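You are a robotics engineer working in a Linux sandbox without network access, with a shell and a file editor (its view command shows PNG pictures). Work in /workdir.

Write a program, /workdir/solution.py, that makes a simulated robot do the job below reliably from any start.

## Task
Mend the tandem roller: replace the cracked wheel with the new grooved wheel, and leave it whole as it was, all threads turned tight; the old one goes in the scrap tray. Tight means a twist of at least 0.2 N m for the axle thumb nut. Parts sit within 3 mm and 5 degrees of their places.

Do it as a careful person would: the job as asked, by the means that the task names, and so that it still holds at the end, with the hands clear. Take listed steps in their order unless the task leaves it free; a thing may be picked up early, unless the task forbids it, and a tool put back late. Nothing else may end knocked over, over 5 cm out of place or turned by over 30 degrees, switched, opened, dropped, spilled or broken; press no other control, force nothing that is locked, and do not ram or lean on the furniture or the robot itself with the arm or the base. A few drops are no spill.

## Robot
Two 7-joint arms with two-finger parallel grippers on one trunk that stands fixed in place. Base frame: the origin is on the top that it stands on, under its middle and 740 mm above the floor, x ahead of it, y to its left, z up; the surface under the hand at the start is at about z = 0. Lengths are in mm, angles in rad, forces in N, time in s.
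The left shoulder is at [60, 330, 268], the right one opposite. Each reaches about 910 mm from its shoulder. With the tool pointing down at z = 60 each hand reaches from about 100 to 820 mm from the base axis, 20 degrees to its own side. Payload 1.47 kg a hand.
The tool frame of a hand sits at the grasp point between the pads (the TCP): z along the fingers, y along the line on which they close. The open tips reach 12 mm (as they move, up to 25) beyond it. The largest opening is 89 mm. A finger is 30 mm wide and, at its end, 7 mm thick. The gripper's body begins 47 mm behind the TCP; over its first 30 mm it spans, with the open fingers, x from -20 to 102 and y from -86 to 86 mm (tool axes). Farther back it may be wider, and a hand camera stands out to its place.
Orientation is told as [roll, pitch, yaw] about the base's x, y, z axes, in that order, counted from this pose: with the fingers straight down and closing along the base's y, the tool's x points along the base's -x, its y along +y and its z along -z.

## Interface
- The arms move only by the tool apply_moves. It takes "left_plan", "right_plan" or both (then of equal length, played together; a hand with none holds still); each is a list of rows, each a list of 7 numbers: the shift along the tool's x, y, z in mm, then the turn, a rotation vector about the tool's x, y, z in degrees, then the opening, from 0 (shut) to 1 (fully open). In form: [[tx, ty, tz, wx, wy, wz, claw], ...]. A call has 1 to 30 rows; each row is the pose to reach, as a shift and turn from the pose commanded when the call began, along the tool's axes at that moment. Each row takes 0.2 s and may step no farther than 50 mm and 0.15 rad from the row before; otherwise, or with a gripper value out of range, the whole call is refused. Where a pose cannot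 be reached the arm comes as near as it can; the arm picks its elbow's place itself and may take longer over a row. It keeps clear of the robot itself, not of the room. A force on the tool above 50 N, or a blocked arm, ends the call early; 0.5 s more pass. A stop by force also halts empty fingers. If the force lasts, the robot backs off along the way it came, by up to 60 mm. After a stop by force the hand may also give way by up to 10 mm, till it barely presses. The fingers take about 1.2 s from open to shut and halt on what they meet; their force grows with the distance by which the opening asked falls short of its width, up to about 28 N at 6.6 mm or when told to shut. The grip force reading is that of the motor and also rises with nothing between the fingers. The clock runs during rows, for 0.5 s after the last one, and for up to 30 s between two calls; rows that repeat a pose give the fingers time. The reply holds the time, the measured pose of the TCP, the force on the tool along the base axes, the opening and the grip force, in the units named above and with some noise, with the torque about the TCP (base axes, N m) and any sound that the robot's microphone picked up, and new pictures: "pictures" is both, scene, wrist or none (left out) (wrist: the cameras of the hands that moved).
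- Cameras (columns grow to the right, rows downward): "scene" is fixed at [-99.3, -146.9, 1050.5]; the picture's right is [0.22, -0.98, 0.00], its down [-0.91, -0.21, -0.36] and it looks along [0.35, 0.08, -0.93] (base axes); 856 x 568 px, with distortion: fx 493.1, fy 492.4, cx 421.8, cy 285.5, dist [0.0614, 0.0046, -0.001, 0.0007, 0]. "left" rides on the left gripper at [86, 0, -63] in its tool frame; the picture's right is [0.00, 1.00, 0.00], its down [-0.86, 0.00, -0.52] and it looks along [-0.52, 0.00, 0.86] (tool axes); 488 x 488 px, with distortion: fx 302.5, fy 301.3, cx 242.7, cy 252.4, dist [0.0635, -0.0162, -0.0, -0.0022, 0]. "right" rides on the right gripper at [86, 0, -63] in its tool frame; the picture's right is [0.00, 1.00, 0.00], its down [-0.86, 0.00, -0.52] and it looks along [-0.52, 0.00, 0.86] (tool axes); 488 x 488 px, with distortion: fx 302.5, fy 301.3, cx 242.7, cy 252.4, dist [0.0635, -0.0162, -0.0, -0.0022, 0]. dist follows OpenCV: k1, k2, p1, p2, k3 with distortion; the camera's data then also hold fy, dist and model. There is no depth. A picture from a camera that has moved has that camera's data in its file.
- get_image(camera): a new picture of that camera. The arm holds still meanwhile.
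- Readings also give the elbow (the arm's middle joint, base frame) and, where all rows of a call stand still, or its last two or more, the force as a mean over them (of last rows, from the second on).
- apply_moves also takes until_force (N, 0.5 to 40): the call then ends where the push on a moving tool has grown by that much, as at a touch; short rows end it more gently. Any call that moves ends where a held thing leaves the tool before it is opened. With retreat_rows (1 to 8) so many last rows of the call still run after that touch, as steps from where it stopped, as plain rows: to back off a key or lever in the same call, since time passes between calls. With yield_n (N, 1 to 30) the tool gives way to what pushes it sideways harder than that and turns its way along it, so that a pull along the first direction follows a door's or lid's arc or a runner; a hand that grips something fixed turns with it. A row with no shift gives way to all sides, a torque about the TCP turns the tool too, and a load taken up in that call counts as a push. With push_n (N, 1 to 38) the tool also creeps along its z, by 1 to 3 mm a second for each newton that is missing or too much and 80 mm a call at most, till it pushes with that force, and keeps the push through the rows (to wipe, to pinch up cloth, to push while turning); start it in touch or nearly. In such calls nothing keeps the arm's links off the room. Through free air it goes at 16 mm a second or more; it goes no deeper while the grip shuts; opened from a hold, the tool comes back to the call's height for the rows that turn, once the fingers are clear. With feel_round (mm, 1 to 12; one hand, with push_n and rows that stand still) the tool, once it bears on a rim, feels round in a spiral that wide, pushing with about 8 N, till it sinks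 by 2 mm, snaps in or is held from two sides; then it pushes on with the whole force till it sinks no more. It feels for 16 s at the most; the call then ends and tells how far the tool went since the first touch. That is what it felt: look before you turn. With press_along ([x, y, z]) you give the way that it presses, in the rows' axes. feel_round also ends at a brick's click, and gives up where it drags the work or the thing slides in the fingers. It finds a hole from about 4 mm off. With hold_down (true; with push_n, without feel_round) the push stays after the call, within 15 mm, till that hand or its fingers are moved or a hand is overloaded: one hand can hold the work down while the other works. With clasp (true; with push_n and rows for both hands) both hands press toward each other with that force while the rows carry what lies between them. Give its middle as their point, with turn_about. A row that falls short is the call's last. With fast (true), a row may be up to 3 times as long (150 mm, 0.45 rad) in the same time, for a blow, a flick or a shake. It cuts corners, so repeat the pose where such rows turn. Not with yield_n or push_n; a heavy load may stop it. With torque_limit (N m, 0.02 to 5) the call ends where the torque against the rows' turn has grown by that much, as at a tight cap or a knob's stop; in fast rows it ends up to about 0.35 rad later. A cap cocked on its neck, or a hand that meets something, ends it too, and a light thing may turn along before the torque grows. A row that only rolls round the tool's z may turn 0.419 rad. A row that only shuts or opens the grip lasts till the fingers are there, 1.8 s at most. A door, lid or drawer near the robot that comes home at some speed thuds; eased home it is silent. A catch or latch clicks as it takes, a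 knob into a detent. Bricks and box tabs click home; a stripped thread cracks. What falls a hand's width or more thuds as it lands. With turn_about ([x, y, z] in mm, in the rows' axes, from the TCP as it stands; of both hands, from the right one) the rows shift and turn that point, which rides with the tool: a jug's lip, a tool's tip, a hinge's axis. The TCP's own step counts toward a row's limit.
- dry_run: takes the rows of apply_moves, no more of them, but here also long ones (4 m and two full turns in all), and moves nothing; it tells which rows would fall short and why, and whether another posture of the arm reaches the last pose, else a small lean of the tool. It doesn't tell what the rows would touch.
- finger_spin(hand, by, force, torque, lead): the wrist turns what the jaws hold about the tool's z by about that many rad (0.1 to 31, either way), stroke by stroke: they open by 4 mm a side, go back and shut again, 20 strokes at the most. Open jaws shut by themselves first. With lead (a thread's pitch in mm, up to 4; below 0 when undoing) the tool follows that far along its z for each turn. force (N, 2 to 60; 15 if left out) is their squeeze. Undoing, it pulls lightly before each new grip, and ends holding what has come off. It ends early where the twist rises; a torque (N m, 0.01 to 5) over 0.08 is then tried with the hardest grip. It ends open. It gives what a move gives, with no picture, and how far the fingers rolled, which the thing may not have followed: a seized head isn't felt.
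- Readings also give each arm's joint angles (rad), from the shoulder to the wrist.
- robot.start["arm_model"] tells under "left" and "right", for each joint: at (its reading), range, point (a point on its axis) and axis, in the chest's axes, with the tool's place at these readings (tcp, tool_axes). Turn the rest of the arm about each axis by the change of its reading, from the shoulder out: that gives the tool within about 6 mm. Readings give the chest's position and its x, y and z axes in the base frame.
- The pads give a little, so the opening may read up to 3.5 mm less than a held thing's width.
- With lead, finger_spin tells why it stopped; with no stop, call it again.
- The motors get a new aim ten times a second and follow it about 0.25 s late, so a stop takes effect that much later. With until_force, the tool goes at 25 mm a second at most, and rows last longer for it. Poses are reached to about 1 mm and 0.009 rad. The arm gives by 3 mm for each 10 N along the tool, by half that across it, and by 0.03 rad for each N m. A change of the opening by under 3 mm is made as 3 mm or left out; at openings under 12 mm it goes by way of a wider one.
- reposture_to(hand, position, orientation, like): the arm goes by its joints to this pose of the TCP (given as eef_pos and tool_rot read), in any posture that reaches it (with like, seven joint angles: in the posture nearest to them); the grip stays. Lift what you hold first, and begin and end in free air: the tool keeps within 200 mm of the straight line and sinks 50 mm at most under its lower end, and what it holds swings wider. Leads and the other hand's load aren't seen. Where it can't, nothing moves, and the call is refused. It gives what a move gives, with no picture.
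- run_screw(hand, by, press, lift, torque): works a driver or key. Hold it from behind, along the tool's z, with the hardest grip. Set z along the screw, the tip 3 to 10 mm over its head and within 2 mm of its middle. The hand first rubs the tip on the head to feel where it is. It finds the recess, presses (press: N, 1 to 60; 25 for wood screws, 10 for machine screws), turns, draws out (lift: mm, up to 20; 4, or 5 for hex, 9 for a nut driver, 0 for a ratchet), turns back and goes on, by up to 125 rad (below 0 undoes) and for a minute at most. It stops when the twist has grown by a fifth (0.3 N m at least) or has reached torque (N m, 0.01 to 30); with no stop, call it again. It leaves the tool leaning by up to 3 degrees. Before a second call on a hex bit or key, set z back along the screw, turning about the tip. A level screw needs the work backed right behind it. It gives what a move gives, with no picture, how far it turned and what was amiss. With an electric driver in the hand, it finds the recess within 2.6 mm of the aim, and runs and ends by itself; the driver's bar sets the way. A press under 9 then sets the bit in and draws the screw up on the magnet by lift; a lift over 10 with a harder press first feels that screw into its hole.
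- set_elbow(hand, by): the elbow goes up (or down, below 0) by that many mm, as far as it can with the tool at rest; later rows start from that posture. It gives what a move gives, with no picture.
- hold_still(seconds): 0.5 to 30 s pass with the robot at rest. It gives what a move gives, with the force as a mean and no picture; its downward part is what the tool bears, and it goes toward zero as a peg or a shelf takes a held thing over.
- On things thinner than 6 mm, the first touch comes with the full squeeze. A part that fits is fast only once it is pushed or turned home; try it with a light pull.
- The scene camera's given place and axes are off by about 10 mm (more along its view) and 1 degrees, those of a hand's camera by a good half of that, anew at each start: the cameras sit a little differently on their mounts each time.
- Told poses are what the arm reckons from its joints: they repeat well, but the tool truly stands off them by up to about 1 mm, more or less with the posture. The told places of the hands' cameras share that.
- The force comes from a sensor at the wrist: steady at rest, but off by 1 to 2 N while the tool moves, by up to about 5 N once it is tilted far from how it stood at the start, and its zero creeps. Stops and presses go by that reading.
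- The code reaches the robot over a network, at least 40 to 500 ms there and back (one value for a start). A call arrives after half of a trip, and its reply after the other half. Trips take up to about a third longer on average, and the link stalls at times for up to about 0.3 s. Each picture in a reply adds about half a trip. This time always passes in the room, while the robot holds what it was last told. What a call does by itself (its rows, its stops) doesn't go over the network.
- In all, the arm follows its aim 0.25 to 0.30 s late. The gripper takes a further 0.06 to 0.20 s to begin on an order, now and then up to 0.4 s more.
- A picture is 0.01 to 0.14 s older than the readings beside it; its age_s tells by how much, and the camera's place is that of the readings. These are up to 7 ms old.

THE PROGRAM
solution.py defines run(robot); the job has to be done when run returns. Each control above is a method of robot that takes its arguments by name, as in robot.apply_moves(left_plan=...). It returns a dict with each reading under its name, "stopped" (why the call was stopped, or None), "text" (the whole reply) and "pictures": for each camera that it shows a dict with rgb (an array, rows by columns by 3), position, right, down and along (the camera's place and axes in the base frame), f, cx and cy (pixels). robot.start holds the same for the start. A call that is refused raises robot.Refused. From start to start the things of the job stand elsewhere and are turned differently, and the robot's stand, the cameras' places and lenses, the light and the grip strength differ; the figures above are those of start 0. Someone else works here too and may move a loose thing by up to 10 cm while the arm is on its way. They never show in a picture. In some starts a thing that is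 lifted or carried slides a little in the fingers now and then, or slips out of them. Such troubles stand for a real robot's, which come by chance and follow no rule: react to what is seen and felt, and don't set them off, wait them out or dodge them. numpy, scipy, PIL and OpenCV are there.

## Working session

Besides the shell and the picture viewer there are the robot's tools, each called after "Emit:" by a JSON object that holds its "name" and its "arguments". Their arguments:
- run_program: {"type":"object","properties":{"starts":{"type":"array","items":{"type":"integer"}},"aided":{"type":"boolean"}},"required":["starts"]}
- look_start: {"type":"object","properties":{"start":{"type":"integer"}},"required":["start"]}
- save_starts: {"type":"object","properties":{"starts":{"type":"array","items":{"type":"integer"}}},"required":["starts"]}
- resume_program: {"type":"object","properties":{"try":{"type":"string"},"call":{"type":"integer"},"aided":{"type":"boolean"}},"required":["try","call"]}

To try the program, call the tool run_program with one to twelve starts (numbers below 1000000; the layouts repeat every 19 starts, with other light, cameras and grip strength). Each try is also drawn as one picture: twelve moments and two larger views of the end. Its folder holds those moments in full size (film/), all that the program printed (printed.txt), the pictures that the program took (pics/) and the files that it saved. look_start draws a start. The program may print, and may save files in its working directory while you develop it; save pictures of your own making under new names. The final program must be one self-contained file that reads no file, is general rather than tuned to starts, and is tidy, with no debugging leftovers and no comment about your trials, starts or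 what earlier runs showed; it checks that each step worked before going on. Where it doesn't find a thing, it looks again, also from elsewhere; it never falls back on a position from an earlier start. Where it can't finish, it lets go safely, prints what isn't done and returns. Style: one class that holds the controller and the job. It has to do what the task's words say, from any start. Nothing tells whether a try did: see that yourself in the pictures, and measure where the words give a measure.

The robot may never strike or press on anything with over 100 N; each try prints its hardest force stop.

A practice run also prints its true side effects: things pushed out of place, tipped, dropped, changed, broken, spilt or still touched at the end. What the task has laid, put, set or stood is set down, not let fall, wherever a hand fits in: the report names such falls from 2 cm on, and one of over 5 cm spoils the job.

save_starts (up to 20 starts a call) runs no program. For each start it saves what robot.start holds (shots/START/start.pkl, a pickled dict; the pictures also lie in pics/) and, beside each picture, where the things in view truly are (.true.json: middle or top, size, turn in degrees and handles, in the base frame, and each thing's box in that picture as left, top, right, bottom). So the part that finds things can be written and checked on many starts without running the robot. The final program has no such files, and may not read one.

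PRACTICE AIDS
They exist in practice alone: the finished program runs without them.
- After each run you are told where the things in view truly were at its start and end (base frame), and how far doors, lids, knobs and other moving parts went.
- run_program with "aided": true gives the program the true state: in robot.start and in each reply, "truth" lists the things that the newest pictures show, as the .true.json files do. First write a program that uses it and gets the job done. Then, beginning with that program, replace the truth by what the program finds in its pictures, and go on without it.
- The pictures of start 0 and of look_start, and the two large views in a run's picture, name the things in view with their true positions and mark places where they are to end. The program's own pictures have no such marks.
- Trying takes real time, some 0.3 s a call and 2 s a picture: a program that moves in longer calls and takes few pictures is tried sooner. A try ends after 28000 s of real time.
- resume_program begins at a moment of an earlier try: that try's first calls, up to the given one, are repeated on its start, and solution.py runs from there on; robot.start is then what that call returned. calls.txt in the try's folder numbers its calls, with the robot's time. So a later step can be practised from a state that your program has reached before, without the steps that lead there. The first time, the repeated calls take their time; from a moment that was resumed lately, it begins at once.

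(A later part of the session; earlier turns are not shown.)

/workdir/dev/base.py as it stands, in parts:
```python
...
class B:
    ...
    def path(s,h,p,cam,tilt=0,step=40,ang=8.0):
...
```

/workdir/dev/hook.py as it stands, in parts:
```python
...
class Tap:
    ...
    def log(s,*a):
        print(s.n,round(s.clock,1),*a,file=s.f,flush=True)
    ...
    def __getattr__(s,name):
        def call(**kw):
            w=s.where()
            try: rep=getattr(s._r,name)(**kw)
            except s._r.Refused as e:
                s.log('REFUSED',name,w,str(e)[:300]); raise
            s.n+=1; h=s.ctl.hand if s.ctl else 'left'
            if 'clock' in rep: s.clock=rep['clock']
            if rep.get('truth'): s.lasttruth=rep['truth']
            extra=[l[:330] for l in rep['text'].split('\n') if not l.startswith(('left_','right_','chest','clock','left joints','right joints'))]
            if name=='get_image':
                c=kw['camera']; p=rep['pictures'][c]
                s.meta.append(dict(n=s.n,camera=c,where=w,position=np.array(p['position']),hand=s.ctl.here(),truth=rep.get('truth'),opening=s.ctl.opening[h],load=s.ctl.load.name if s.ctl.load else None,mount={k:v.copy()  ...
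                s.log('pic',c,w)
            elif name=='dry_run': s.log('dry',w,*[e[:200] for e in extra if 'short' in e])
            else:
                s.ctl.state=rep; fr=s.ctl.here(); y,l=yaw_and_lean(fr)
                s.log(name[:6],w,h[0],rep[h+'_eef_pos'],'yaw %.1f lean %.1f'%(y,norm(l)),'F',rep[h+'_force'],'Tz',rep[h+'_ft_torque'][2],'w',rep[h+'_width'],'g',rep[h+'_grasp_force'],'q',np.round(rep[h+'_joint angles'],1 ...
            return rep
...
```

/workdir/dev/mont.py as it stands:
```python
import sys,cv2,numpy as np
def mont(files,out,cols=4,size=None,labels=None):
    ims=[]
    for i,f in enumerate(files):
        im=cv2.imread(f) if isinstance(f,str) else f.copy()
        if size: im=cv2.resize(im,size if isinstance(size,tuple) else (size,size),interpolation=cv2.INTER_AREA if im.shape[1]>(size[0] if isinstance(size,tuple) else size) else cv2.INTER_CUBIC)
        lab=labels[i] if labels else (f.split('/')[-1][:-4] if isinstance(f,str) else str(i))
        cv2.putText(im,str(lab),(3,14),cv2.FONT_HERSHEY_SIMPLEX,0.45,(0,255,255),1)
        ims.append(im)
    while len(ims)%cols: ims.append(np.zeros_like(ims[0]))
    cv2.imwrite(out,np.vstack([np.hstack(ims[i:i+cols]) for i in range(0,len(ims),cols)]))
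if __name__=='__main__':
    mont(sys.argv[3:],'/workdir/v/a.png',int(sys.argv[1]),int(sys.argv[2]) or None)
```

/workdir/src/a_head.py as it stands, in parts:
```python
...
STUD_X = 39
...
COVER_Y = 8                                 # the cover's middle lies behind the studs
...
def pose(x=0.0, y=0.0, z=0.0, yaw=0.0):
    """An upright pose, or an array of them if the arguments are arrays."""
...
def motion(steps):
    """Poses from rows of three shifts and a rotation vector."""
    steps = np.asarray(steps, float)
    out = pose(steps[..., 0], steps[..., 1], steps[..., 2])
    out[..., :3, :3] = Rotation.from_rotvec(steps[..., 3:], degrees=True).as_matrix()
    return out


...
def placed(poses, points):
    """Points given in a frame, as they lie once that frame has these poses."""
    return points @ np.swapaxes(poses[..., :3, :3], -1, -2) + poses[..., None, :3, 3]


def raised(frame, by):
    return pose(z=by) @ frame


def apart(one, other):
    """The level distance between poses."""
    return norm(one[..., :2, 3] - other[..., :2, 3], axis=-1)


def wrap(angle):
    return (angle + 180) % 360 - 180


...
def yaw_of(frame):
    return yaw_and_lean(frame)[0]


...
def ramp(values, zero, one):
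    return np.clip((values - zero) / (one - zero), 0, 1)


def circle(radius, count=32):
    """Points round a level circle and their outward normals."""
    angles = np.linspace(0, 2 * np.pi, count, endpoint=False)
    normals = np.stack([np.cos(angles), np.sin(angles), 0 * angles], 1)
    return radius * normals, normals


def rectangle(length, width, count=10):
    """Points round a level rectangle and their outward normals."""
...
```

Emit:
{"name": "run_program", "arguments": {"starts": [5,13,6,0], "aided": true}}

```text
start 5: the program ran to its end; ended at 94 s after 59 calls; force stops 0; side effects: none; picture: runs/012_start5/film.png
truly, at the start (base frame, mm): grooved wheel middle [296.0, 436.0, 7.0], turned 127.0 degrees; grooved wheel middle [185.0, 211.0, 13.0], turned -90.0 degrees; carriage cover middle [193.0, 250.0, 34.0], turned -90.0 degrees; axle thumb nut middle [185.0, 289.0, 45.0], turned -90.0 degrees; axle thumb nut middle [185.0, 211.0, 45.0], turned -90.0 degrees; cracked wheel middle [185.0, 289.0, 13.0], turned -90.0 degrees; scrap tray top [170.0, -50.0, 4.0], turned -90.0 degrees; leaflet middle [523.0, 240.0, 133.0], turned -97.0 degrees; short offcut middle [805.0, 4.0, 422.0], turned 88.0 degrees; scrap tray middle [170.0, -50.0, 15.0], turned -90.0 degrees; short offcut middle [870.0, 16.0, 422.0], turned 89.0 degrees; tandem roller carriage middle [193.0, 250.0, 24.0], turned -90.0 degrees
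truly, at the end (base frame, mm): grooved wheel middle [296.0, 436.0, 7.0], turned 127.0 degrees; grooved wheel middle [185.0, 211.0, 13.0], turned -90.0 degrees; carriage cover middle [193.0, 250.0, 34.0], turned -90.0 degrees; axle thumb nut middle [185.0, 289.0, 45.0], turned -90.0 degrees; axle thumb nut middle [185.0, 211.0, 45.0], turned -90.0 degrees; cracked wheel middle [185.0, 289.0, 13.0], turned -90.0 degrees; tandem roller carriage middle [193.0, 250.0, 24.0], turned -90.0 degrees; leaflet middle [523.0, 240.0, 133.0], turned -97.0 degrees
views right 3 tray 170 0 0; wheel 170 17 5; wheel 100 17 5;

start 13: the program ran to its end; ended at 82 s after 66 calls; force stops 0; side effects: none; picture: runs/012_start13/film.png
truly, at the start (base frame, mm): grooved wheel middle [729.0, -6.0, 7.0], turned -125.0 degrees; grooved wheel middle [511.0, 65.0, 13.0], turned 180.0 degrees; carriage cover middle [550.0, 57.0, 34.0], turned 180.0 degrees; axle thumb nut middle [589.0, 65.0, 45.0], turned 180.0 degrees; axle thumb nut middle [511.0, 65.0, 45.0], turned 180.0 degrees; cracked wheel middle [589.0, 65.0, 13.0], turned 180.0 degrees; scrap tray top [250.0, 80.0, 4.0], turned 180.0 degrees; leaflet middle [660.0, -200.0, 133.0], turned 167.0 degrees; tandem roller carriage middle [550.0, 57.0, 24.0], turned 180.0 degrees; scrap tray middle [250.0, 80.0, 15.0], turned 180.0 degrees
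truly, at the end (base frame, mm): grooved wheel middle [729.0, -6.0, 7.0], turned -125.0 degrees; grooved wheel middle [511.0, 65.0, 13.0], turned 180.0 degrees; carriage cover middle [550.0, 57.0, 34.0], turned 180.0 degrees; axle thumb nut middle [589.0, 65.0, 45.0], turned 180.0 degrees; axle thumb nut middle [511.0, 65.0, 45.0], turned 180.0 degrees; cracked wheel middle [589.0, 65.0, 13.0], turned 180.0 degrees; scrap tray top [250.0, 80.0, 4.0], turned 180.0 degrees; leaflet middle [660.0, -200.0, 133.0], turned 167.0 degrees; tandem roller carriage middle [550.0, 57.0, 24.0], turned 180.0 degrees; short offcut middle [304.0, -555.0, 422.0], turned -2.0 degrees
views left 7 tray 170 0 0; wheel 170 8 5; wheel 100 8 0;

start 6: the program ran to its end; ended at 87 s after 67 calls; force stops 0; side effects: none; picture: runs/012_start6/film.png
truly, at the start (base frame, mm): grooved wheel middle [339.0, 81.0, 7.0], turned -165.0 degrees; grooved wheel middle [589.0, -65.0, 13.0], turned 0.0 degrees; spacer collar middle [589.0, -65.0, 25.0], turned 0.0 degrees; carriage cover middle [550.0, -57.0, 34.0], turned 0.0 degrees; axle thumb nut middle [511.0, -65.0, 45.0], turned 0.0 degrees; axle thumb nut middle [589.0, -65.0, 45.0], turned 0.0 degrees; cracked wheel middle [511.0, -65.0, 13.0], turned 0.0 degrees; scrap tray top [850.0, -80.0, 4.0], turned 0.0 degrees; tandem roller carriage middle [550.0, -57.0, 24.0], turned 0.0 degrees; leaflet middle [661.0, 203.0, 133.0], turned -10.0 degrees
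truly, at the end (base frame, mm): grooved wheel middle [339.0, 81.0, 7.0], turned -165.0 degrees; grooved wheel middle [589.0, -65.0, 13.0], turned 0.0 degrees; spacer collar middle [589.0, -65.0, 25.0], turned 0.0 degrees; carriage cover middle [550.0, -57.0, 34.0], turned 0.0 degrees; axle thumb nut middle [511.0, -65.0, 45.0], turned 0.0 degrees; axle thumb nut middle [589.0, -65.0, 45.0], turned 0.0 degrees; cracked wheel middle [511.0, -65.0, 13.0], turned 0.0 degrees; scrap tray top [850.0, -80.0, 4.0], turned 0.0 degrees; tandem roller carriage middle [550.0, -57.0, 24.0], turned 0.0 degrees; leaflet middle [661.0, 203.0, 133.0], turned -10.0 degrees; short offcut middle [796.0, 555.0, 422.0], turned 178.0 degrees; short offcut middle [784.0, 620.0, 422.0], turned 179.0 degrees
views right 7 tray 170 22 10; wheel 170 0 0; wheel 100 0 0;

start 0: the program ran to its end; ended at 72 s after 63 calls; force stops 0; side effects: none; picture: runs/012_start0/film.png
truly, at the start (base frame, mm): grooved wheel middle [317.0, 239.0, 7.0], turned 117.0 degrees; grooved wheel middle [135.0, 61.0, 13.0], turned -90.0 degrees; carriage cover middle [143.0, 100.0, 34.0], turned -90.0 degrees; axle thumb nut middle [135.0, 139.0, 45.0], turned -90.0 degrees; axle thumb nut middle [135.0, 61.0, 45.0], turned -90.0 degrees; cracked wheel middle [135.0, 139.0, 13.0], turned -90.0 degrees; scrap tray top [120.0, -200.0, 4.0], turned -90.0 degrees; leaflet middle [494.0, 183.0, 133.0], turned -85.0 degrees; scrap tray middle [120.0, -200.0, 15.0], turned -90.0 degrees
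truly, at the end (base frame, mm): grooved wheel middle [317.0, 239.0, 7.0], turned 117.0 degrees; grooved wheel middle [135.0, 61.0, 13.0], turned -90.0 degrees; carriage cover middle [143.0, 100.0, 34.0], turned -90.0 degrees; axle thumb nut middle [135.0, 139.0, 45.0], turned -90.0 degrees; axle thumb nut middle [135.0, 61.0, 45.0], turned -90.0 degrees; cracked wheel middle [135.0, 139.0, 13.0], turned -90.0 degrees; scrap tray top [120.0, -200.0, 4.0], turned -90.0 degrees; leaflet middle [494.0, 183.0, 133.0], turned -85.0 degrees; tandem roller carriage middle [143.0, 100.0, 24.0], turned -90.0 degrees
views left 7 tray 170 no; wheel 170 0 0; wheel 100 0 0;
```

```bash
cd /workdir; for s in 5 0; do tail -n +33 runs/012_start$s/log.txt | grep -v " pic " | sed -e 's/F \[.*\] Tz.* q / q /' | cut -c1-210; done; grep -h repost runs/012_start13/log.txt | cut -c1-200
python3 dev/mont.py 6 325 $(ls runs/012_start5/pics/*right.png | tail -6) $(ls runs/012_start0/pics/*left.png | tail -9|head -6) $(ls runs/012_start6/pics/*right.png | tail -6) $(ls runs/012_start13/pics/*left.png | tail -6)
```

```text
33 56.0 repost take_posture<use l [472.2, 330.6, 508.8] yaw 0.2 lean 0.2  q [1.6, -0.3, -1.3, 1.2, -0.3, 2.0, 0.2]
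34 57.5 repost take_posture<use r [472.2, -329.5, 508.8] yaw 0.1 lean 0.1  q [0.2, -0.0, -0.2, 1.2, -0.0, 1.9, 0.0]
35 57.5 dry first_short<can_reach right hand would fall short: row 7 (row 7: the arm would meet the other arm; short by 9.0 mm and 0.017 rad; no clear posture reaches the last pose from here; it does with the t
36 57.5 dry first_short<can_reach right hand would fall short: row 8 (row 8: the arm would meet the other arm; short by 50.0 mm and 0.14 rad; no clear posture reaches the last pose from here; it does with the t
37 57.5 dry first_short<can_reach right hand would fall short: row 7, 8 (row 7: the arm would meet the robot's body; short by 9.0 mm and 0.471 rad; another posture of the arm reaches the last pose)
38 57.5 dry first_short<can_reach
39 66.5 apply_ follow<travel r [186.3, 250.1, 114.4] yaw 112.5 lean 0.2  q [1.0, 0.6, 0.4, 1.6, -0.3, 1.0, -0.4]
41 66.5 dry first_short<can_reach
42 71.6 apply_ follow<travel r [214.4, 254.0, 190.3] yaw 8.0 lean 0.2  q [1.2, 0.5, 0.1, 1.5, -0.1, 1.2, 1.2]
44 71.6 dry first_short<can_reach
45 76.1 apply_ follow<travel r [185.8, 249.1, 125.2] yaw -62.3 lean 0.1  q [1.4, 0.5, -0.1, 1.6, 0.0, 1.0, 2.4]
47 76.1 dry first_short<can_reach right hand would fall short: row 5 (row 5: the arm would meet the other arm; short by 1.0 mm and 0.052 rad; no clear posture reaches the last pose from here; it does with the t
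49 76.1 dry first_short<can_reach
50 83.3 apply_ follow<travel r [170.5, -49.5, 169.4] yaw 68.7 lean 0.4  q [1.3, -0.5, -0.1, 2.7, -0.1, 1.0, 0.1]
52 83.3 dry first_short<can_reach right hand would fall short: row 6 (row 6: the arm is stretched; short by 22.0 mm and 0.017 rad; no clear posture reaches the last pose from here; it does with the tool turned 
53 83.3 dry first_short<can_reach
54 89.5 apply_ follow<travel r [296.1, 435.6, 167.1] yaw 73.2 lean 21.8  q [1.3, 1.2, -0.1, 0.6, 0.1, 1.1, -0.0]
56 89.5 dry first_short<can_reach right hand would fall short: row 1 (row 1: the arm is stretched; short by 45.0 mm and 0.052 rad; no clear posture reaches the last pose from here; it does with the tool turned 
57 89.5 dry first_short<can_reach
58 93.1 apply_ follow<travel r [295.4, 436.7, 100.0] yaw 72.6 lean 21.9  q [1.3, 1.2, -0.1, 0.7, 0.1, 0.9, -0.0]
33 39.8 repost take_posture<use r [472.2, -329.9, 508.6] yaw -0.2 lean 0.1  q [1.7, -0.3, -1.3, 1.2, -0.3, 2.0, 0.3]
34 40.9 repost take_posture<use l [472.1, 330.4, 509.0] yaw -0.0 lean 0.1  q [-0.2, -0.0, 0.2, 1.2, 0.0, 1.9, -0.0]
35 40.9 dry first_short<can_reach
36 45.8 apply_ follow<travel l [135.0, 100.3, 210.7] yaw -71.6 lean 0.3  q [0.5, -1.0, 0.6, 2.7, 0.5, 1.4, -0.5]
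38 45.8 dry first_short<can_reach
39 48.9 apply_ follow<travel l [154.8, 98.1, 129.8] yaw -2.3 lean 0.2  q [0.3, -1.0, 0.9, 2.9, 0.8, 1.2, 0.5]
41 48.9 dry first_short<can_reach
42 51.9 apply_ follow<travel l [123.0, 72.7, 190.1] yaw 68.1 lean 0.4  q [0.1, -1.3, 0.9, 2.7, 0.9, 1.6, 1.7]
44 51.9 dry first_short<can_reach
45 55.9 apply_ follow<travel l [135.1, 100.0, 115.1] yaw -36.8 lean 0.3  q [0.4, -1.0, 0.9, 2.9, 0.8, 1.1, -0.0]
47 55.9 dry first_short<can_reach
48 59.9 apply_ follow<travel l [111.5, 81.1, 189.6] yaw -142.2 lean 0.3  q [0.8, -0.9, 0.5, 2.8, 0.4, 1.2, -1.5]
50 59.9 dry first_short<can_reach
51 62.9 apply_ follow<travel l [134.6, 101.3, 125.1] yaw 147.8 lean 0.1  q [1.1, -0.7, 0.2, 3.0, 0.2, 0.9, -2.6]
53 62.9 dry first_short<can_reach
54 66.9 apply_ follow<travel l [140.7, 118.4, 150.1] yaw -106.5 lean 0.2  q [0.7, -1.0, 0.5, 2.9, 0.5, 1.2, -1.1]
57 66.9 dry first_short<can_reach left hand would fall short: row 4 (row 4: the arm would meet the other arm; short by 25.0 mm and 0.035 rad; no clear posture reaches the last pose from here; it does with the t
58 66.9 dry first_short<can_reach
59 70.5 apply_ follow<travel l [317.5, 239.0, 170.1] yaw -19.7 lean 0.3  q [-0.2, -0.7, 0.5, 2.8, 0.4, 1.1, -0.3]
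61 70.5 dry first_short<can_reach
62 72.1 apply_ follow<travel l [316.3, 238.7, 99.4] yaw -19.4 lean 0.2  q [-0.2, -0.5, 0.6, 2.9, 0.4, 0.8, -0.3]
4 9.5 repost take_posture<get_ready l [471.7, 329.4, 509.2] yaw 0.2 lean 0.3 F [-0.1, 0.0, -0.2] Tz 0.0 w 88.8 g 0.1 q [0.1, -0.0, -0.1, 1.2, -0.0, 1.9, 0.0]
8 17.5 repost take_posture<get_ready r [472.5, -330.2, 509.5] yaw -0.1 lean 0.3 F [0.0, 0.4, 0.0] Tz 0.0 w 88.8 g 0.0 q [0.3, -0.0, -0.3, 1.2, -0.0, 1.9, 0.0]
33 43.7 repost take_posture<use r [472.0, -329.7, 509.1] yaw 0.0 lean 0.0 F [-0.3, 0.2, 0.2] Tz 0.0 w 88.8 g 0.1 q [1.6, -0.3, -1.3, 1.2, -0.3, 2.0, 0.2]
34 44.7 repost take_posture<use l [471.9, 329.8, 508.8] yaw -0.1 lean 0.2 F [-0.1, -0.2, 0.0] Tz 0.01 w 88.8 g 0.1 q [0.1, -0.0, -0.1, 1.2, -0.0, 1.9, 0.0]
```

View /workdir/v/a.png

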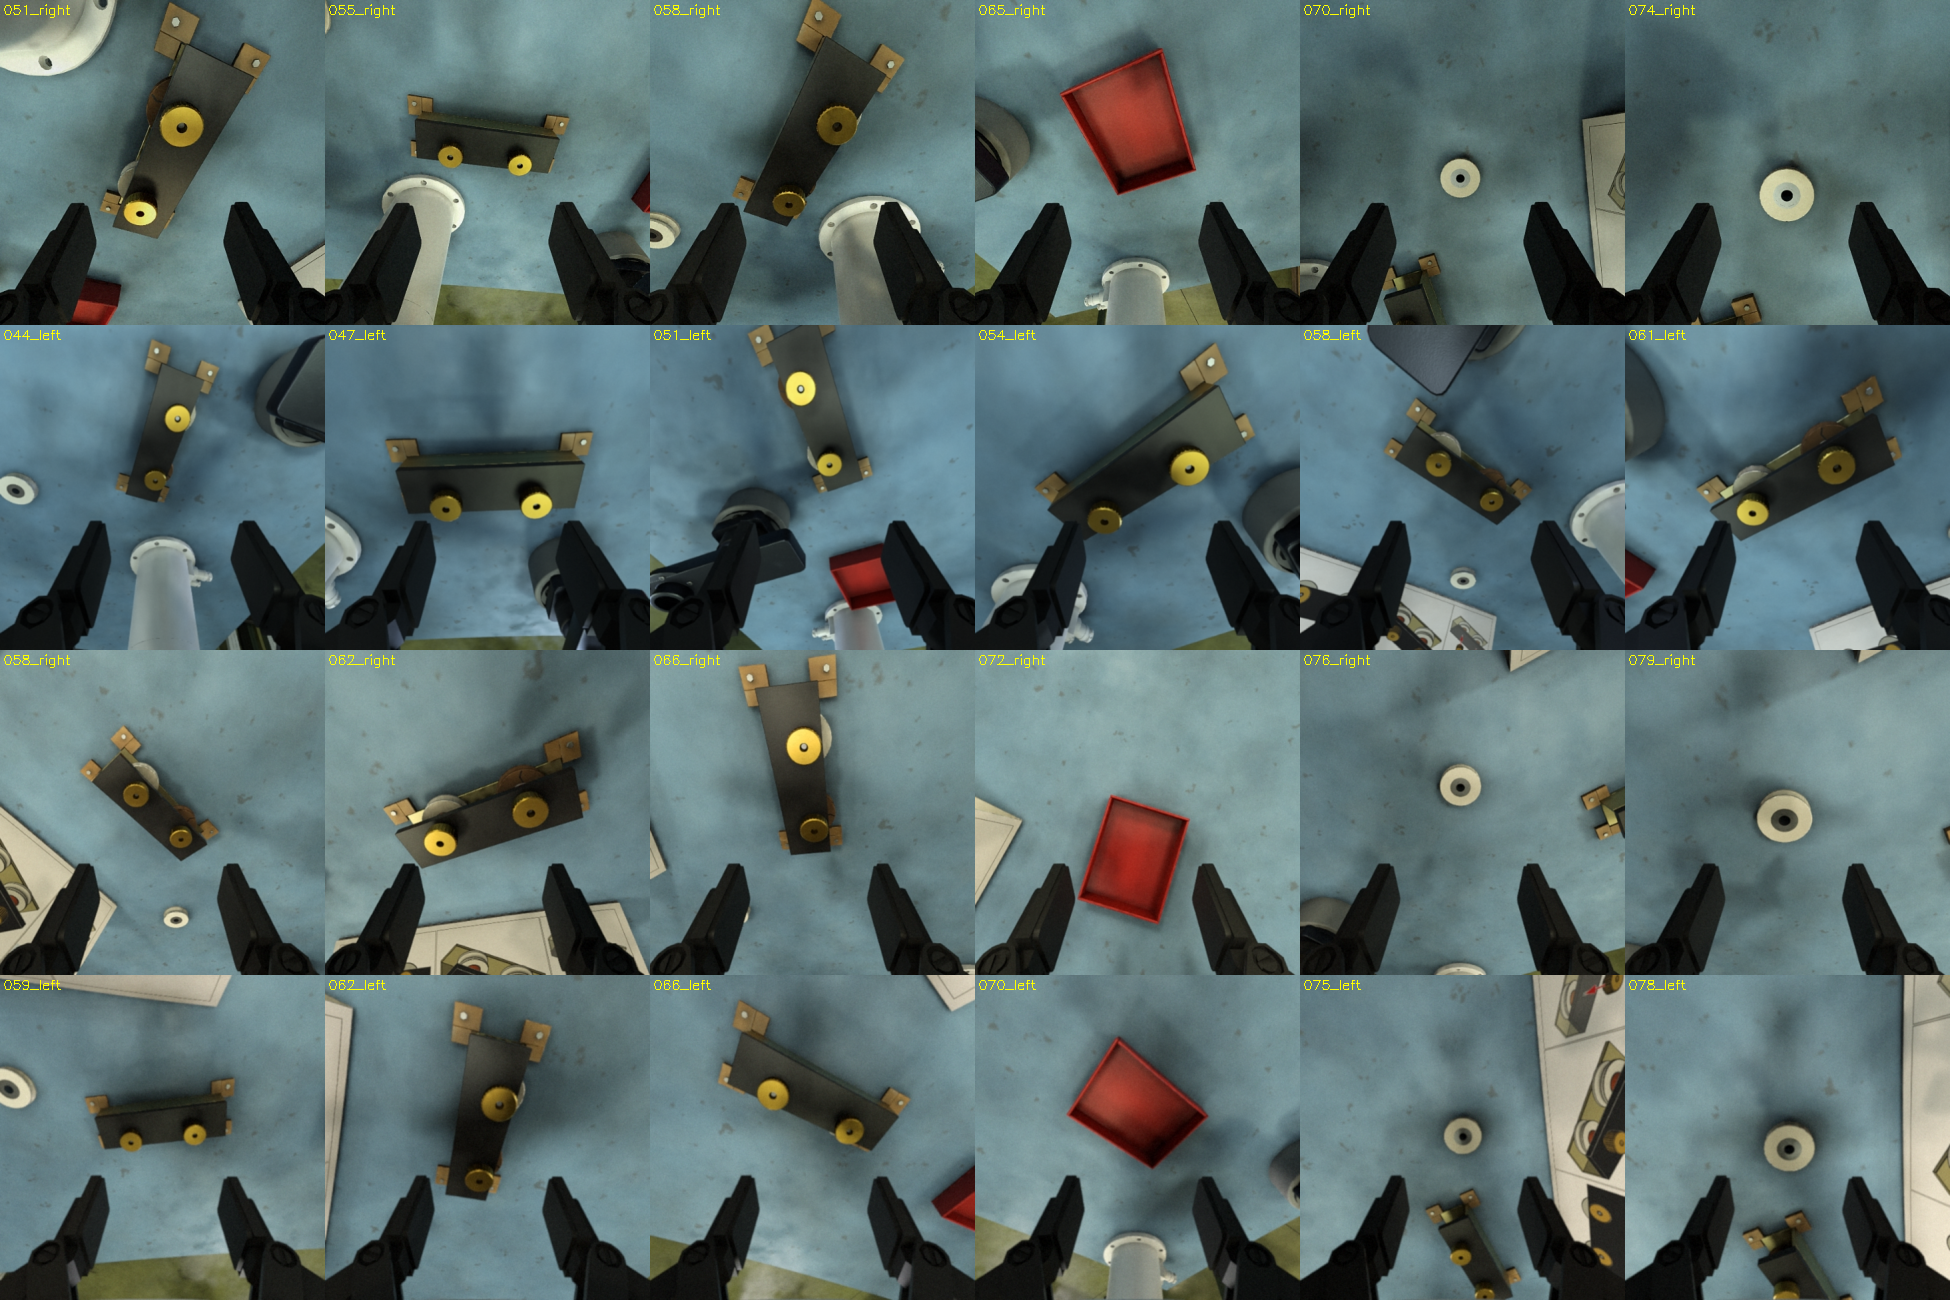

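```bash
cd /workdir; cat > dev/data.py <<'E'
import glob,json,pickle,cv2,numpy as np
def load(run):
    """list of meta dicts with 'picture'"""
    meta=pickle.load(open(f'{run}/meta.pkl','rb')); js=sorted(glob.glob(f'{run}/pics/*.json')); js=[(f,json.load(open(f))) for f in js if '.true' not in f and '/000_' not in f]
    i=0
    for m in meta:
        while i<len(js) and not (js[i][0].endswith(m['camera']+'.json') and np.allclose(js[i][1].get('position',m['position']),m['position'],atol=.06)): i+=1
        m['file']=js[i][0][:-5]+'.png'; m['cam']=js[i][1]; i+=1
    return meta
def picture(m):
    p={k:(np.array(v) if isinstance(v,list) else v) for k,v in m['cam'].items()}; p['rgb']=cv2.imread(m['file'])[:,:,::-1].copy(); return p
E
python3 - <<'E'
import sys; sys.path.insert(0,'dev')
from data import *; from mont import mont
ims=[];import pickle
L=[picture(load(f'runs/012_start{s}')[k])['rgb'] for s,k in ((5,-5),(0,-6),(6,-7),(13,1))]
L+=[pickle.load(open(f'runs/006_start1/snap_{n}.pkl','rb'))['pictures']['left']['rgb'] for n in ('018_wheel',)]
for rgb in L:
    lg=np.log(cv2.GaussianBlur(rgb.astype('f4'),(0,0),.8)+6); r=lg[...,0]-lg[...,1]; b=lg[...,2]-lg[...,1]
    m=(b-r>.15)&(b>-.12)&(r<-.08)&(lg[...,1]>3.8)
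    r0,b0,g0=np.median(r[m]),np.median(b[m]),np.median(lg[...,1][m]); print(r0,b0,g0)
    cm=lambda x,lo,hi:cv2.applyColorMap((np.clip((x-lo)/(hi-lo),0,1)*255).astype('u1'),cv2.COLORMAP_TURBO)
    ims.append([rgb[:,:,::-1].copy(),cm(r-r0,-.3,.7),cm(b-b0,-.8,.2),cm(lg[...,1]-g0,-2,1)])
ims=[x[k] for k in range(4) for x in ims]
for k,(lo,hi) in enumerate([(-.3,.7),(-.8,.2),(-2,1)]):
    im=ims[5*(k+1)]; im[-25:]=cv2.applyColorMap(np.tile(np.linspace(0,255,488).astype('u1'),(25,1)),cv2.COLORMAP_TURBO)
    for t in range(0,11,2): cv2.putText(im,'%.1f'%(lo+(hi-lo)*t/10),(min(int(48.8*t),450),480),0,.5,(255,255,255),1)
mont(ims,'v/a.png',5,390)
E
```

```text
-0.25041628 0.010797501 4.831649
-0.30269623 0.106636524 4.7377567
-0.20001078 0.013698816 4.993597
-0.21350598 0.035461903 4.9870014
-0.25504303 -0.00010967255 4.9492702
```

View /workdir/v/a.png

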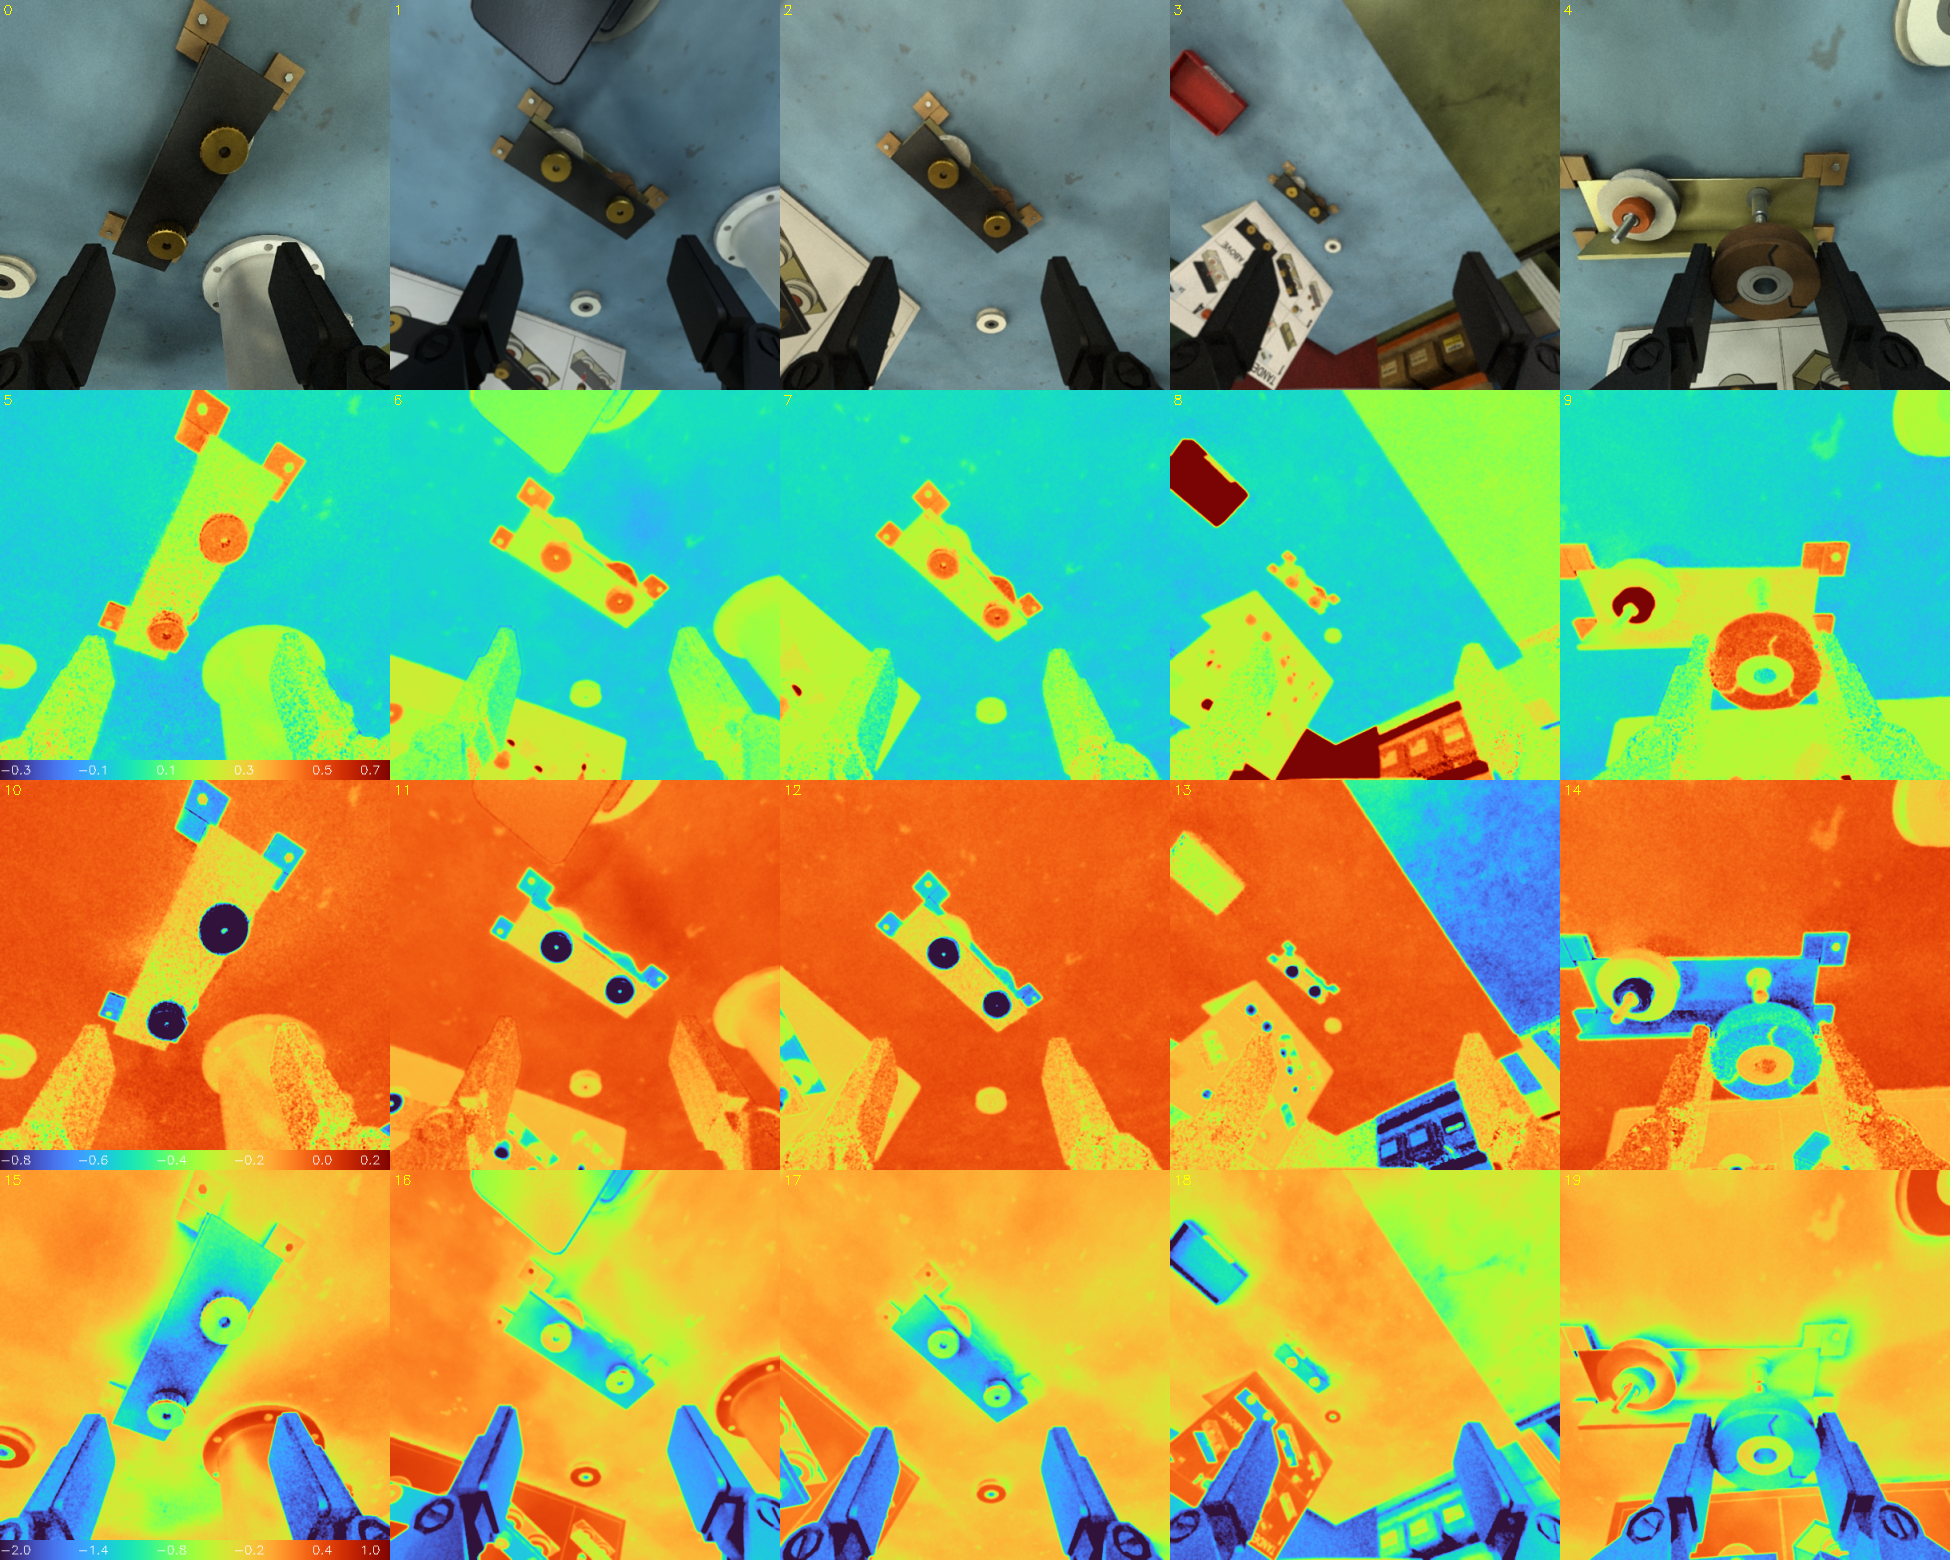

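```bash
cd /workdir && cat >> src/a_head.py <<'E'

def prism(outline, height, colour, bores=(), **more):
    """An upright shape: its lower and upper outline, and the rims that show on its top."""
    points, normals = outline
    up = np.array([0, 0, height])
    rims = [outline] + [(circle(radius, 24)[0] + [x, y, 0], circle(radius, 24)[1])
                        for x, y, radius in bores]
    return SimpleNamespace(points=np.vstack([points, points + up]),
                           normals=np.vstack([normals, normals]),
                           rims=np.vstack([rim[0] for rim in rims]) + up,
                           rim_normals=np.vstack([rim[1] for rim in rims]),
                           height=height, width=2 * points[:, 1].max(), colour=colour, **more)


def sheet(length, width, slope):
    """A sheet that leans back from its foot, as a shape without thickness."""
    points, normals = rectangle(length, width, 14)
    tip = motion([0, 0, 0, slope, 0, 0])
    return SimpleNamespace(points=np.tile(placed(tip, points + [0, width / 2, 0]), (2, 1)),
                           normals=np.tile(placed(tip, normals), (2, 1)), colour='white')


# grasp: height of the TCP over a part's underside; yaws: the turns that make a difference
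WHEEL_BORES = [(0, 0, 11), (0, 0, 5)]
NUT = prism(circle(13.5), 16, 'brass', [(0, 0, 3)], grasp=27.5, yaws=[0])
SPACER = prism(circle(11), 9, 'orange', [(0, 0, 5.2)], grasp=26.5, yaws=[0])
NEW_WHEEL = prism(circle(24), 14, 'white', WHEEL_BORES, grasp=24.5, yaws=[0])
OLD_WHEEL = prism(circle(24), 14, 'brown', WHEEL_BORES, grasp=24.5, yaws=[0])
COVER = prism(rectangle(160, 46), 8.5, 'dark', [(x, -COVER_Y, 3.3) for x in (-STUD_X, STUD_X)],
              grasp=24.2, yaws=range(0, 180, 6))
TRAY = prism(rectangle(130, 100), 30, 'red', yaws=range(0, 180, 10))
LEAFLET = sheet(420, 297, 63)
WHEEL_Z, SPACER_Z, COVER_Z, NUT_Z = 6, 20, 29, 37

E
cat > src/d_vision.py <<'E'
    # ------------------------------------------------------------------ pictures

    def look(self, camera=None):
        camera = camera or self.hand
        return self.view(camera, self.robot.get_image(camera=camera)['pictures'][camera])

    def view(self, camera, picture):
        """A picture with its camera's pose and, for each colour, how much each pixel has it."""
        told = np.eye(4)
        told[:3] = np.column_stack([picture[key] for key in ('right', 'down', 'along', 'position')])
        logs = np.log(cv2.GaussianBlur(picture['rgb'].astype(np.float32), (0, 0), 0.7) + 6)
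        tones = np.dstack([logs[..., 0] - logs[..., 1], logs[..., 2] - logs[..., 1], logs[..., 1]])
        red, blue, light = cv2.split(tones)
        bluish = (blue - red > 0.15) & (blue > -0.12) & (red < -0.08) & (light > 3.8)
        if bluish.mean() > 0.03:
            self.bench_tone[camera] = np.median(tones[bluish], 0)
        red, blue, light = cv2.split(tones - self.bench_tone.get(camera, BENCH_TONE))
        warm = ramp(red, 0.09, 0.17)
        neutral = warm * ramp(red, 0.47, 0.39) * ramp(blue, -0.5, -0.38)
        glint = ramp(light, 0.25, 0.45) * warm * ramp(blue, -0.2, -0.35)
        layers = dict(
            bench=(1 - warm) * ramp(red, -0.25, -0.17) * ramp(blue, -0.25, -0.15)
            * ramp(light, -1.4, -1.1),
            white=neutral * ramp(light, -0.7, -0.4),
            dark=neutral * ramp(light, 0.1, -0.2),
            brass=np.maximum(glint, ramp(blue, -0.55, -0.8) * ramp(red, 0.22, 0.3)
                             * ramp(red, 0.8, 0.65)),
            brown=ramp(red, 0.34, 0.46) * ramp(red, 0.95, 0.8) * ramp(blue, -0.95, -0.8)
            * ramp(light, 0.2, -0.1),
            orange=ramp(red, 0.6, 0.85) * ramp(blue, -0.3, -0.5),
            red=ramp(red, 0.55, 0.85) * ramp(blue, -0.7, -0.5),
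            logs=logs)
        return SimpleNamespace(camera=camera, told=told, layers=layers, dist=picture['dist'],
                               focal=(picture['f'], picture['fy']),
                               centre=(picture['cx'], picture['cy']))

    def project(self, view, points, mount=None):
        """The pixels of points; those far outside of the view land outside of the picture."""
        mount = self.mount.get(view.camera, np.eye(4)) if mount is None else mount
        camera = view.told @ mount
        x, y, z = np.moveaxis((points - camera[:3, 3]) @ camera[:3, :3], -1, 0)
        z = np.maximum(z, 1e-3)
        x, y = np.clip(x / z, -1.3, 1.3), np.clip(y / z, -1.3, 1.3)
        k1, k2, p1, p2, k3 = view.dist
        rr = x * x + y * y
        stretch = 1 + rr * (k1 + rr * (k2 + rr * k3)) + 2 * (p1 * y + p2 * x)
        return np.stack([x * stretch + p2 * rr, y * stretch + p1 * rr], -1) * view.focal + view.centre

    def sample(self, view, layer, poses, points):
        """A layer's values at the points for each of the poses; 0 outside of the picture."""
        pixels = self.project(view, placed(poses.reshape(-1, 4, 4), points)).astype(np.float32)
        return np.concatenate([cv2.remap(view.layers[layer], pixels[first:first + 30000], None,
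                                         cv2.INTER_LINEAR) for first in range(0, len(pixels), 30000)])

    def outline_match(self, view, shape, poses, margin, ground=None):
        """The share of the silhouette that has the shape's colour inside and the ground outside."""
        def ring(layer, shift):
            values = self.sample(view, layer, poses, shape.points + shift * shape.normals)
            return values.reshape(len(values), 2, -1)
        outside = ring(ground, margin) if ground else 1 - ring(shape.colour, margin)
        return (ring(shape.colour, -margin).min(1) * outside.max(1)).mean(1)

    def rim_match(self, view, shape, poses):
        """How sharply the picture changes across the rims of the shape's top."""
        inner, outer = (self.sample(view, 'logs', poses, shape.rims + shift * shape.rim_normals)
                        for shift in (-0.5, 0.5))
        change = norm(inner - outer, axis=-1)
        return (change / (change + 0.6)).mean(1)

    def roller_match(self, view, poses, margin):
        """Two nuts on a dark cover, with bench all round."""
        nuts = [self.outline_match(view, NUT, poses @ pose(x, 0, NUT_Z), margin)
                for x in (-STUD_X, STUD_X)]
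        cover = self.outline_match(view, COVER, poses @ pose(0, COVER_Y, COVER_Z), margin, 'bench')
        around = self.sample(view, 'bench', poses, rectangle(230, 130)[0]).mean(1)
        return (nuts[0] * nuts[1] * cover * around) ** 0.25

    def refine(self, match, start, spread, rounds=6, count=200):
        """Draw poses ever closer round the best ones; give the result and how well it matches."""
        middle, cover = np.zeros(6), np.diag(np.square(spread)).astype(float)
        for _ in range(rounds):
            steps = self.random.multivariate_normal(middle, cover, count)
            best = steps[np.argsort(match(start @ motion(steps)))[-count // 8:]]
            middle, cover = best.mean(0), 0.85 * np.cov(best.T) + 0.15 * cover
        frame = start @ motion(middle)
        return frame, float(match(frame[None])[0])

    def sharpen(self, view, shape, start, spread, ground=None):
        """Fit a shape that lies near a pose: by its silhouette, then by its rims."""
        spread = np.array(spread, float)
        frame, _ = self.refine(lambda poses: self.outline_match(view, shape, poses, 4, ground)
                               + self.outline_match(view, shape, poses, 1.5, ground), start, spread)
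        frame, _ = self.refine(lambda poses: self.rim_match(view, shape, poses)
                               + 0.2 * self.outline_match(view, shape, poses, 1.2, ground),
                               frame, np.minimum(spread, [0.8, 0.8, 0.8, 2, 2, 0.5]))
        return frame, float(self.outline_match(view, shape, frame, 2.5, ground)[0])

    def grid(self, centre, radius, step, z=0.0):
        x, y = np.mgrid[-radius:radius + 1:step, -radius:radius + 1:step].reshape(2, -1)
        near = np.hypot(x, y) <= radius
        return pose(centre[0, 3] + x[near], centre[1, 3] + y[near], z)

    def sightings(self, view, shape, places, margin, ground='bench', count=4):
        """The few best matches of a shape at these places, well apart, as (match, pose)."""
        inside = shape.points[len(shape.points) // 2:] * [0.7, 0.3, 1]
        places = places[self.sample(view, shape.colour, places, inside[::8]).mean(1) > 0.25]
        poses = (places[:, None] @ pose(yaw=list(shape.yaws))).reshape(-1, 4, 4)
        found = []
        matches = self.outline_match(view, shape, poses, margin, ground) if len(poses) else []
        while len(found) < count and np.max(matches, initial=0) > 0.15:
            best = np.argmax(matches)
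            found.append((float(matches[best]), poses[best]))
            matches[apart(poses, poses[best]) < 0.8 * shape.width] = 0
        return found

    def roller_sightings(self, view, places):
        found = []
        for _, nut in self.sightings(view, NUT, raised(places, NUT_Z), 4, None, count=12):
            poses = raised(nut, -NUT_Z) @ pose(yaw=np.arange(0, 360, 4)) @ pose(STUD_X)
            poses = np.concatenate([poses, poses @ pose(yaw=180)])
            matches = self.roller_match(view, poses, 4)
            if matches.max() > 0.3:
                found.append(self.refine(lambda tried: self.roller_match(view, tried, 3),
                                         poses[np.argmax(matches)], [2, 2, 0, 0, 0, 2], 3, 80)[::-1])
        return found

    @staticmethod
    def agreed(sightings):
        """Places sorted by how strongly the views agree on them, from a list for each view."""
        left = [found for in_view in sightings for found in in_view]

        def support(frame):
            return sum(max([match ** 3 for match, other in in_view if apart(frame, other) < 35],
                           default=0) for in_view in sightings)
        places = []
        for _, frame in sorted(left, key=lambda found: -support(found[1]) - found[0]):
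            if all(apart(frame, other) > 45 for other in places):
                places.append(frame)
        return places

    def find_leaflet(self, views):
        """The leaflet's easel, as the pose of the middle of its foot, or None."""
        def match(poses, margin):
            total = 0
            for view in views:
                inner, outer = (self.sample(view, 'white', poses, edge[::2, :][:28])
                                for edge in (LEAFLET.points - margin * LEAFLET.normals,
                                             LEAFLET.points + margin * LEAFLET.normals))
                front = self.sample(view, 'bench', poses, foot - [0, margin, 0])
                back = self.sample(view, 'white', poses, foot + [0, 0.45 * margin, 0.9 * margin])
                total = total + (inner - outer).mean(1) + (front * back).mean(1)
            return total
        foot = np.outer(np.linspace(-190, 190, 8), [1, 0, 0])
        places = self.grid(self.roller, 520, 30)
        poses = (places[:, None] @ pose(yaw=np.arange(0, 360, 15))).reshape(-1, 4, 4)
        poses = poses[(inv(poses) @ self.roller)[:, 1, 3] < 0]
        fits = [self.refine(lambda tried: match(tried, 22) + match(tried, 8), poses[index],
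                            [20, 15, 0, 0, 0, 6], 6, 120)
                for index in np.argsort(match(poses, 25))[-3:]]
        frame, value = max(fits, key=lambda fit: fit[1])
        self.leaflet_value = value
        return frame if value > 1 else None

E
sed -i 's/^TIGHT = 0.2 .*/&\nBENCH_TONE = np.float32([-0.25, 0.04, 4.85])    # logs of red \/ green, blue \/ green and green/' src/a_head.py
cat > dev/v1.py <<'E'
import sys,time,json; sys.path.insert(0,'/workdir/dev')
from data import *
src=open('/workdir/src/a_head.py').read()+'class M:\n'+open('/workdir/src/d_vision.py').read()
exec(src)
np.set_printoptions(precision=1,suppress=True,linewidth=200)
def new():
    m=M(); m.mount={}; m.bench_tone={}; m.random=np.random.default_rng(0); return m
def xy(f): return np.array([f[0,3],f[1,3],yaw_of(f)])
def truth(s):
    T=json.load(open(f'/workdir/shots/{s%19}/pics/000_scene.true.json'))['things']; d={}
    for x in T:
        c=x.get('centre',x.get('top'))
        if x['name']=='carriage cover': d['roller']=pose(*c[:2],0,x['yaw'])@pose(y=-8)
        if x['name']=='leaflet': d['leaflet']=pose(*c[:2],0,x['yaw'])@pose(y=-96.5)
        if x['name']=='scrap tray': d['tray']=pose(*c[:2],0,x['yaw'])
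        if x['name']=='grooved wheel' and c[2]<10: d['wheel']=pose(*c[:2])
    return d
def err(f,t): return None if f is None or t is None else np.array([*(inv(t)@f)[:2,3],wrap(yaw_of(f)-yaw_of(t))])
def survey(m,views,t,leaf=True):
    t0=time.time(); area=m.grid(pose(400,0),720,6)
    R=[m.roller_sightings(v,area) for v in views]; t1=time.time()
    W=[m.sightings(v,NEW_WHEEL,area,6) for v in views]; t2=time.time()
    T=[m.sightings(v,TRAY,m.grid(pose(400,0),720,12),10,count=2) for v in views]; t3=time.time()
    for n,S in (('roller',R),('wheel',W),('tray',T)):
        a=m.agreed(S); tt=t.get(n)
        good=[round(max([s for s,f in x if tt is not None and apart(f,tt)<40],default=0),2) for x in S]; bad=max([s for x in S for s,f in x if tt is None or apart(f,tt)>40],default=0)
        print('  ',n,err(a[0] if a else None,tt),good,'bad %.2f'%bad)
    m.roller=t['roller']
    if leaf: l=m.find_leaflet(views); print('   leaflet',err(l,t['leaflet']),round(m.leaflet_value,2),'times',np.diff([t0,t1,t2,t3,time.time()]))
if __name__=='__main__':
    for run in sys.argv[1:]:
        s=int(run.split('start')[1]); meta=load(run); m=new(); print(run)
        survey(m,[m.view(x['camera'],picture(x)) for x in meta[:11]],truth(s))
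E
python3 dev/v1.py runs/012_start*
```

```text
runs/012_start0
   roller [0.4 6.8 0.1] [0.7, 0, 0.4, 0.45, 0, 0, 0, 0, 0.41, 0.32, 0] bad 0.00
   wheel [-1.  7.  0.] [1.0, 1.0, 1.0, 1.0, 1.0, 0, 0, 0, 0, 0.93, 0] bad 0.56
   tray [  -8.    4. -180.] [0.71, 0, 0.72, 0.52, 0, 0, 0, 0.53, 0.94, 0.84, 0.28] bad 0.25
   leaflet [-2.2  4.6  0.2] 20.65 times [0.4 0.6 1.1 0.8]
runs/012_start13
   roller [  0.9  -2.4 179.3] [0.63, 0.63, 0.58, 0.61, 0, 0.6, 0, 0, 0, 0.39, 0.46] bad 0.00
   wheel [-5. 12.  0.] [0.99, 1.0, 0.98, 0, 0, 0, 0, 0, 0, 1.0, 0.99] bad 0.54
   tray [   6.   -4. -180.] [0, 0.64, 0.66, 0.97, 0.38, 0, 0, 0, 0.82, 0.98, 0.39] bad 0.84
   leaflet [11.3 -2.2 -0.2] 12.82 times [0.5 0.5 0.3 0.8]
runs/012_start5
   roller [ 2.8 10.6 -0.6] [0.5, 0, 0.49, 0.4, 0.53, 0, 0, 0, 0, 0.29, 0] bad 0.00
   wheel [2. 8. 0.] [0.99, 0, 1.0, 1.0, 1.0, 1.0, 0, 0, 0, 0.86, 0] bad 0.54
   tray [ -14.   14. -180.] [0.97, 0, 0.69, 1.0, 0, 0, 0, 0, 0.98, 0.87, 0.28] bad 0.25
   leaflet [4.  2.4 0.1] 20.07 times [0.4 0.5 0.4 0.8]
runs/012_start6
   roller [-5.5  4.6 -0.3] [0, 0.47, 0.48, 0, 0, 0, 0.65, 0, 0.68, 0.64, 0.61] bad 0.48
   wheel [-5. -3.  0.] [0, 1.0, 0.99, 1.0, 0, 0, 0, 0, 0.97, 0.95, 0.92] bad 0.90
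   tray [-6. -4.  0.] [0.88, 0.99, 0.55, 0, 0, 0, 0.6, 0, 0, 0.43, 0.84] bad 0.24
   leaflet [ 0.4  0.6 -0.4] 17.12 times [0.5 0.5 0.9 0.8]
```

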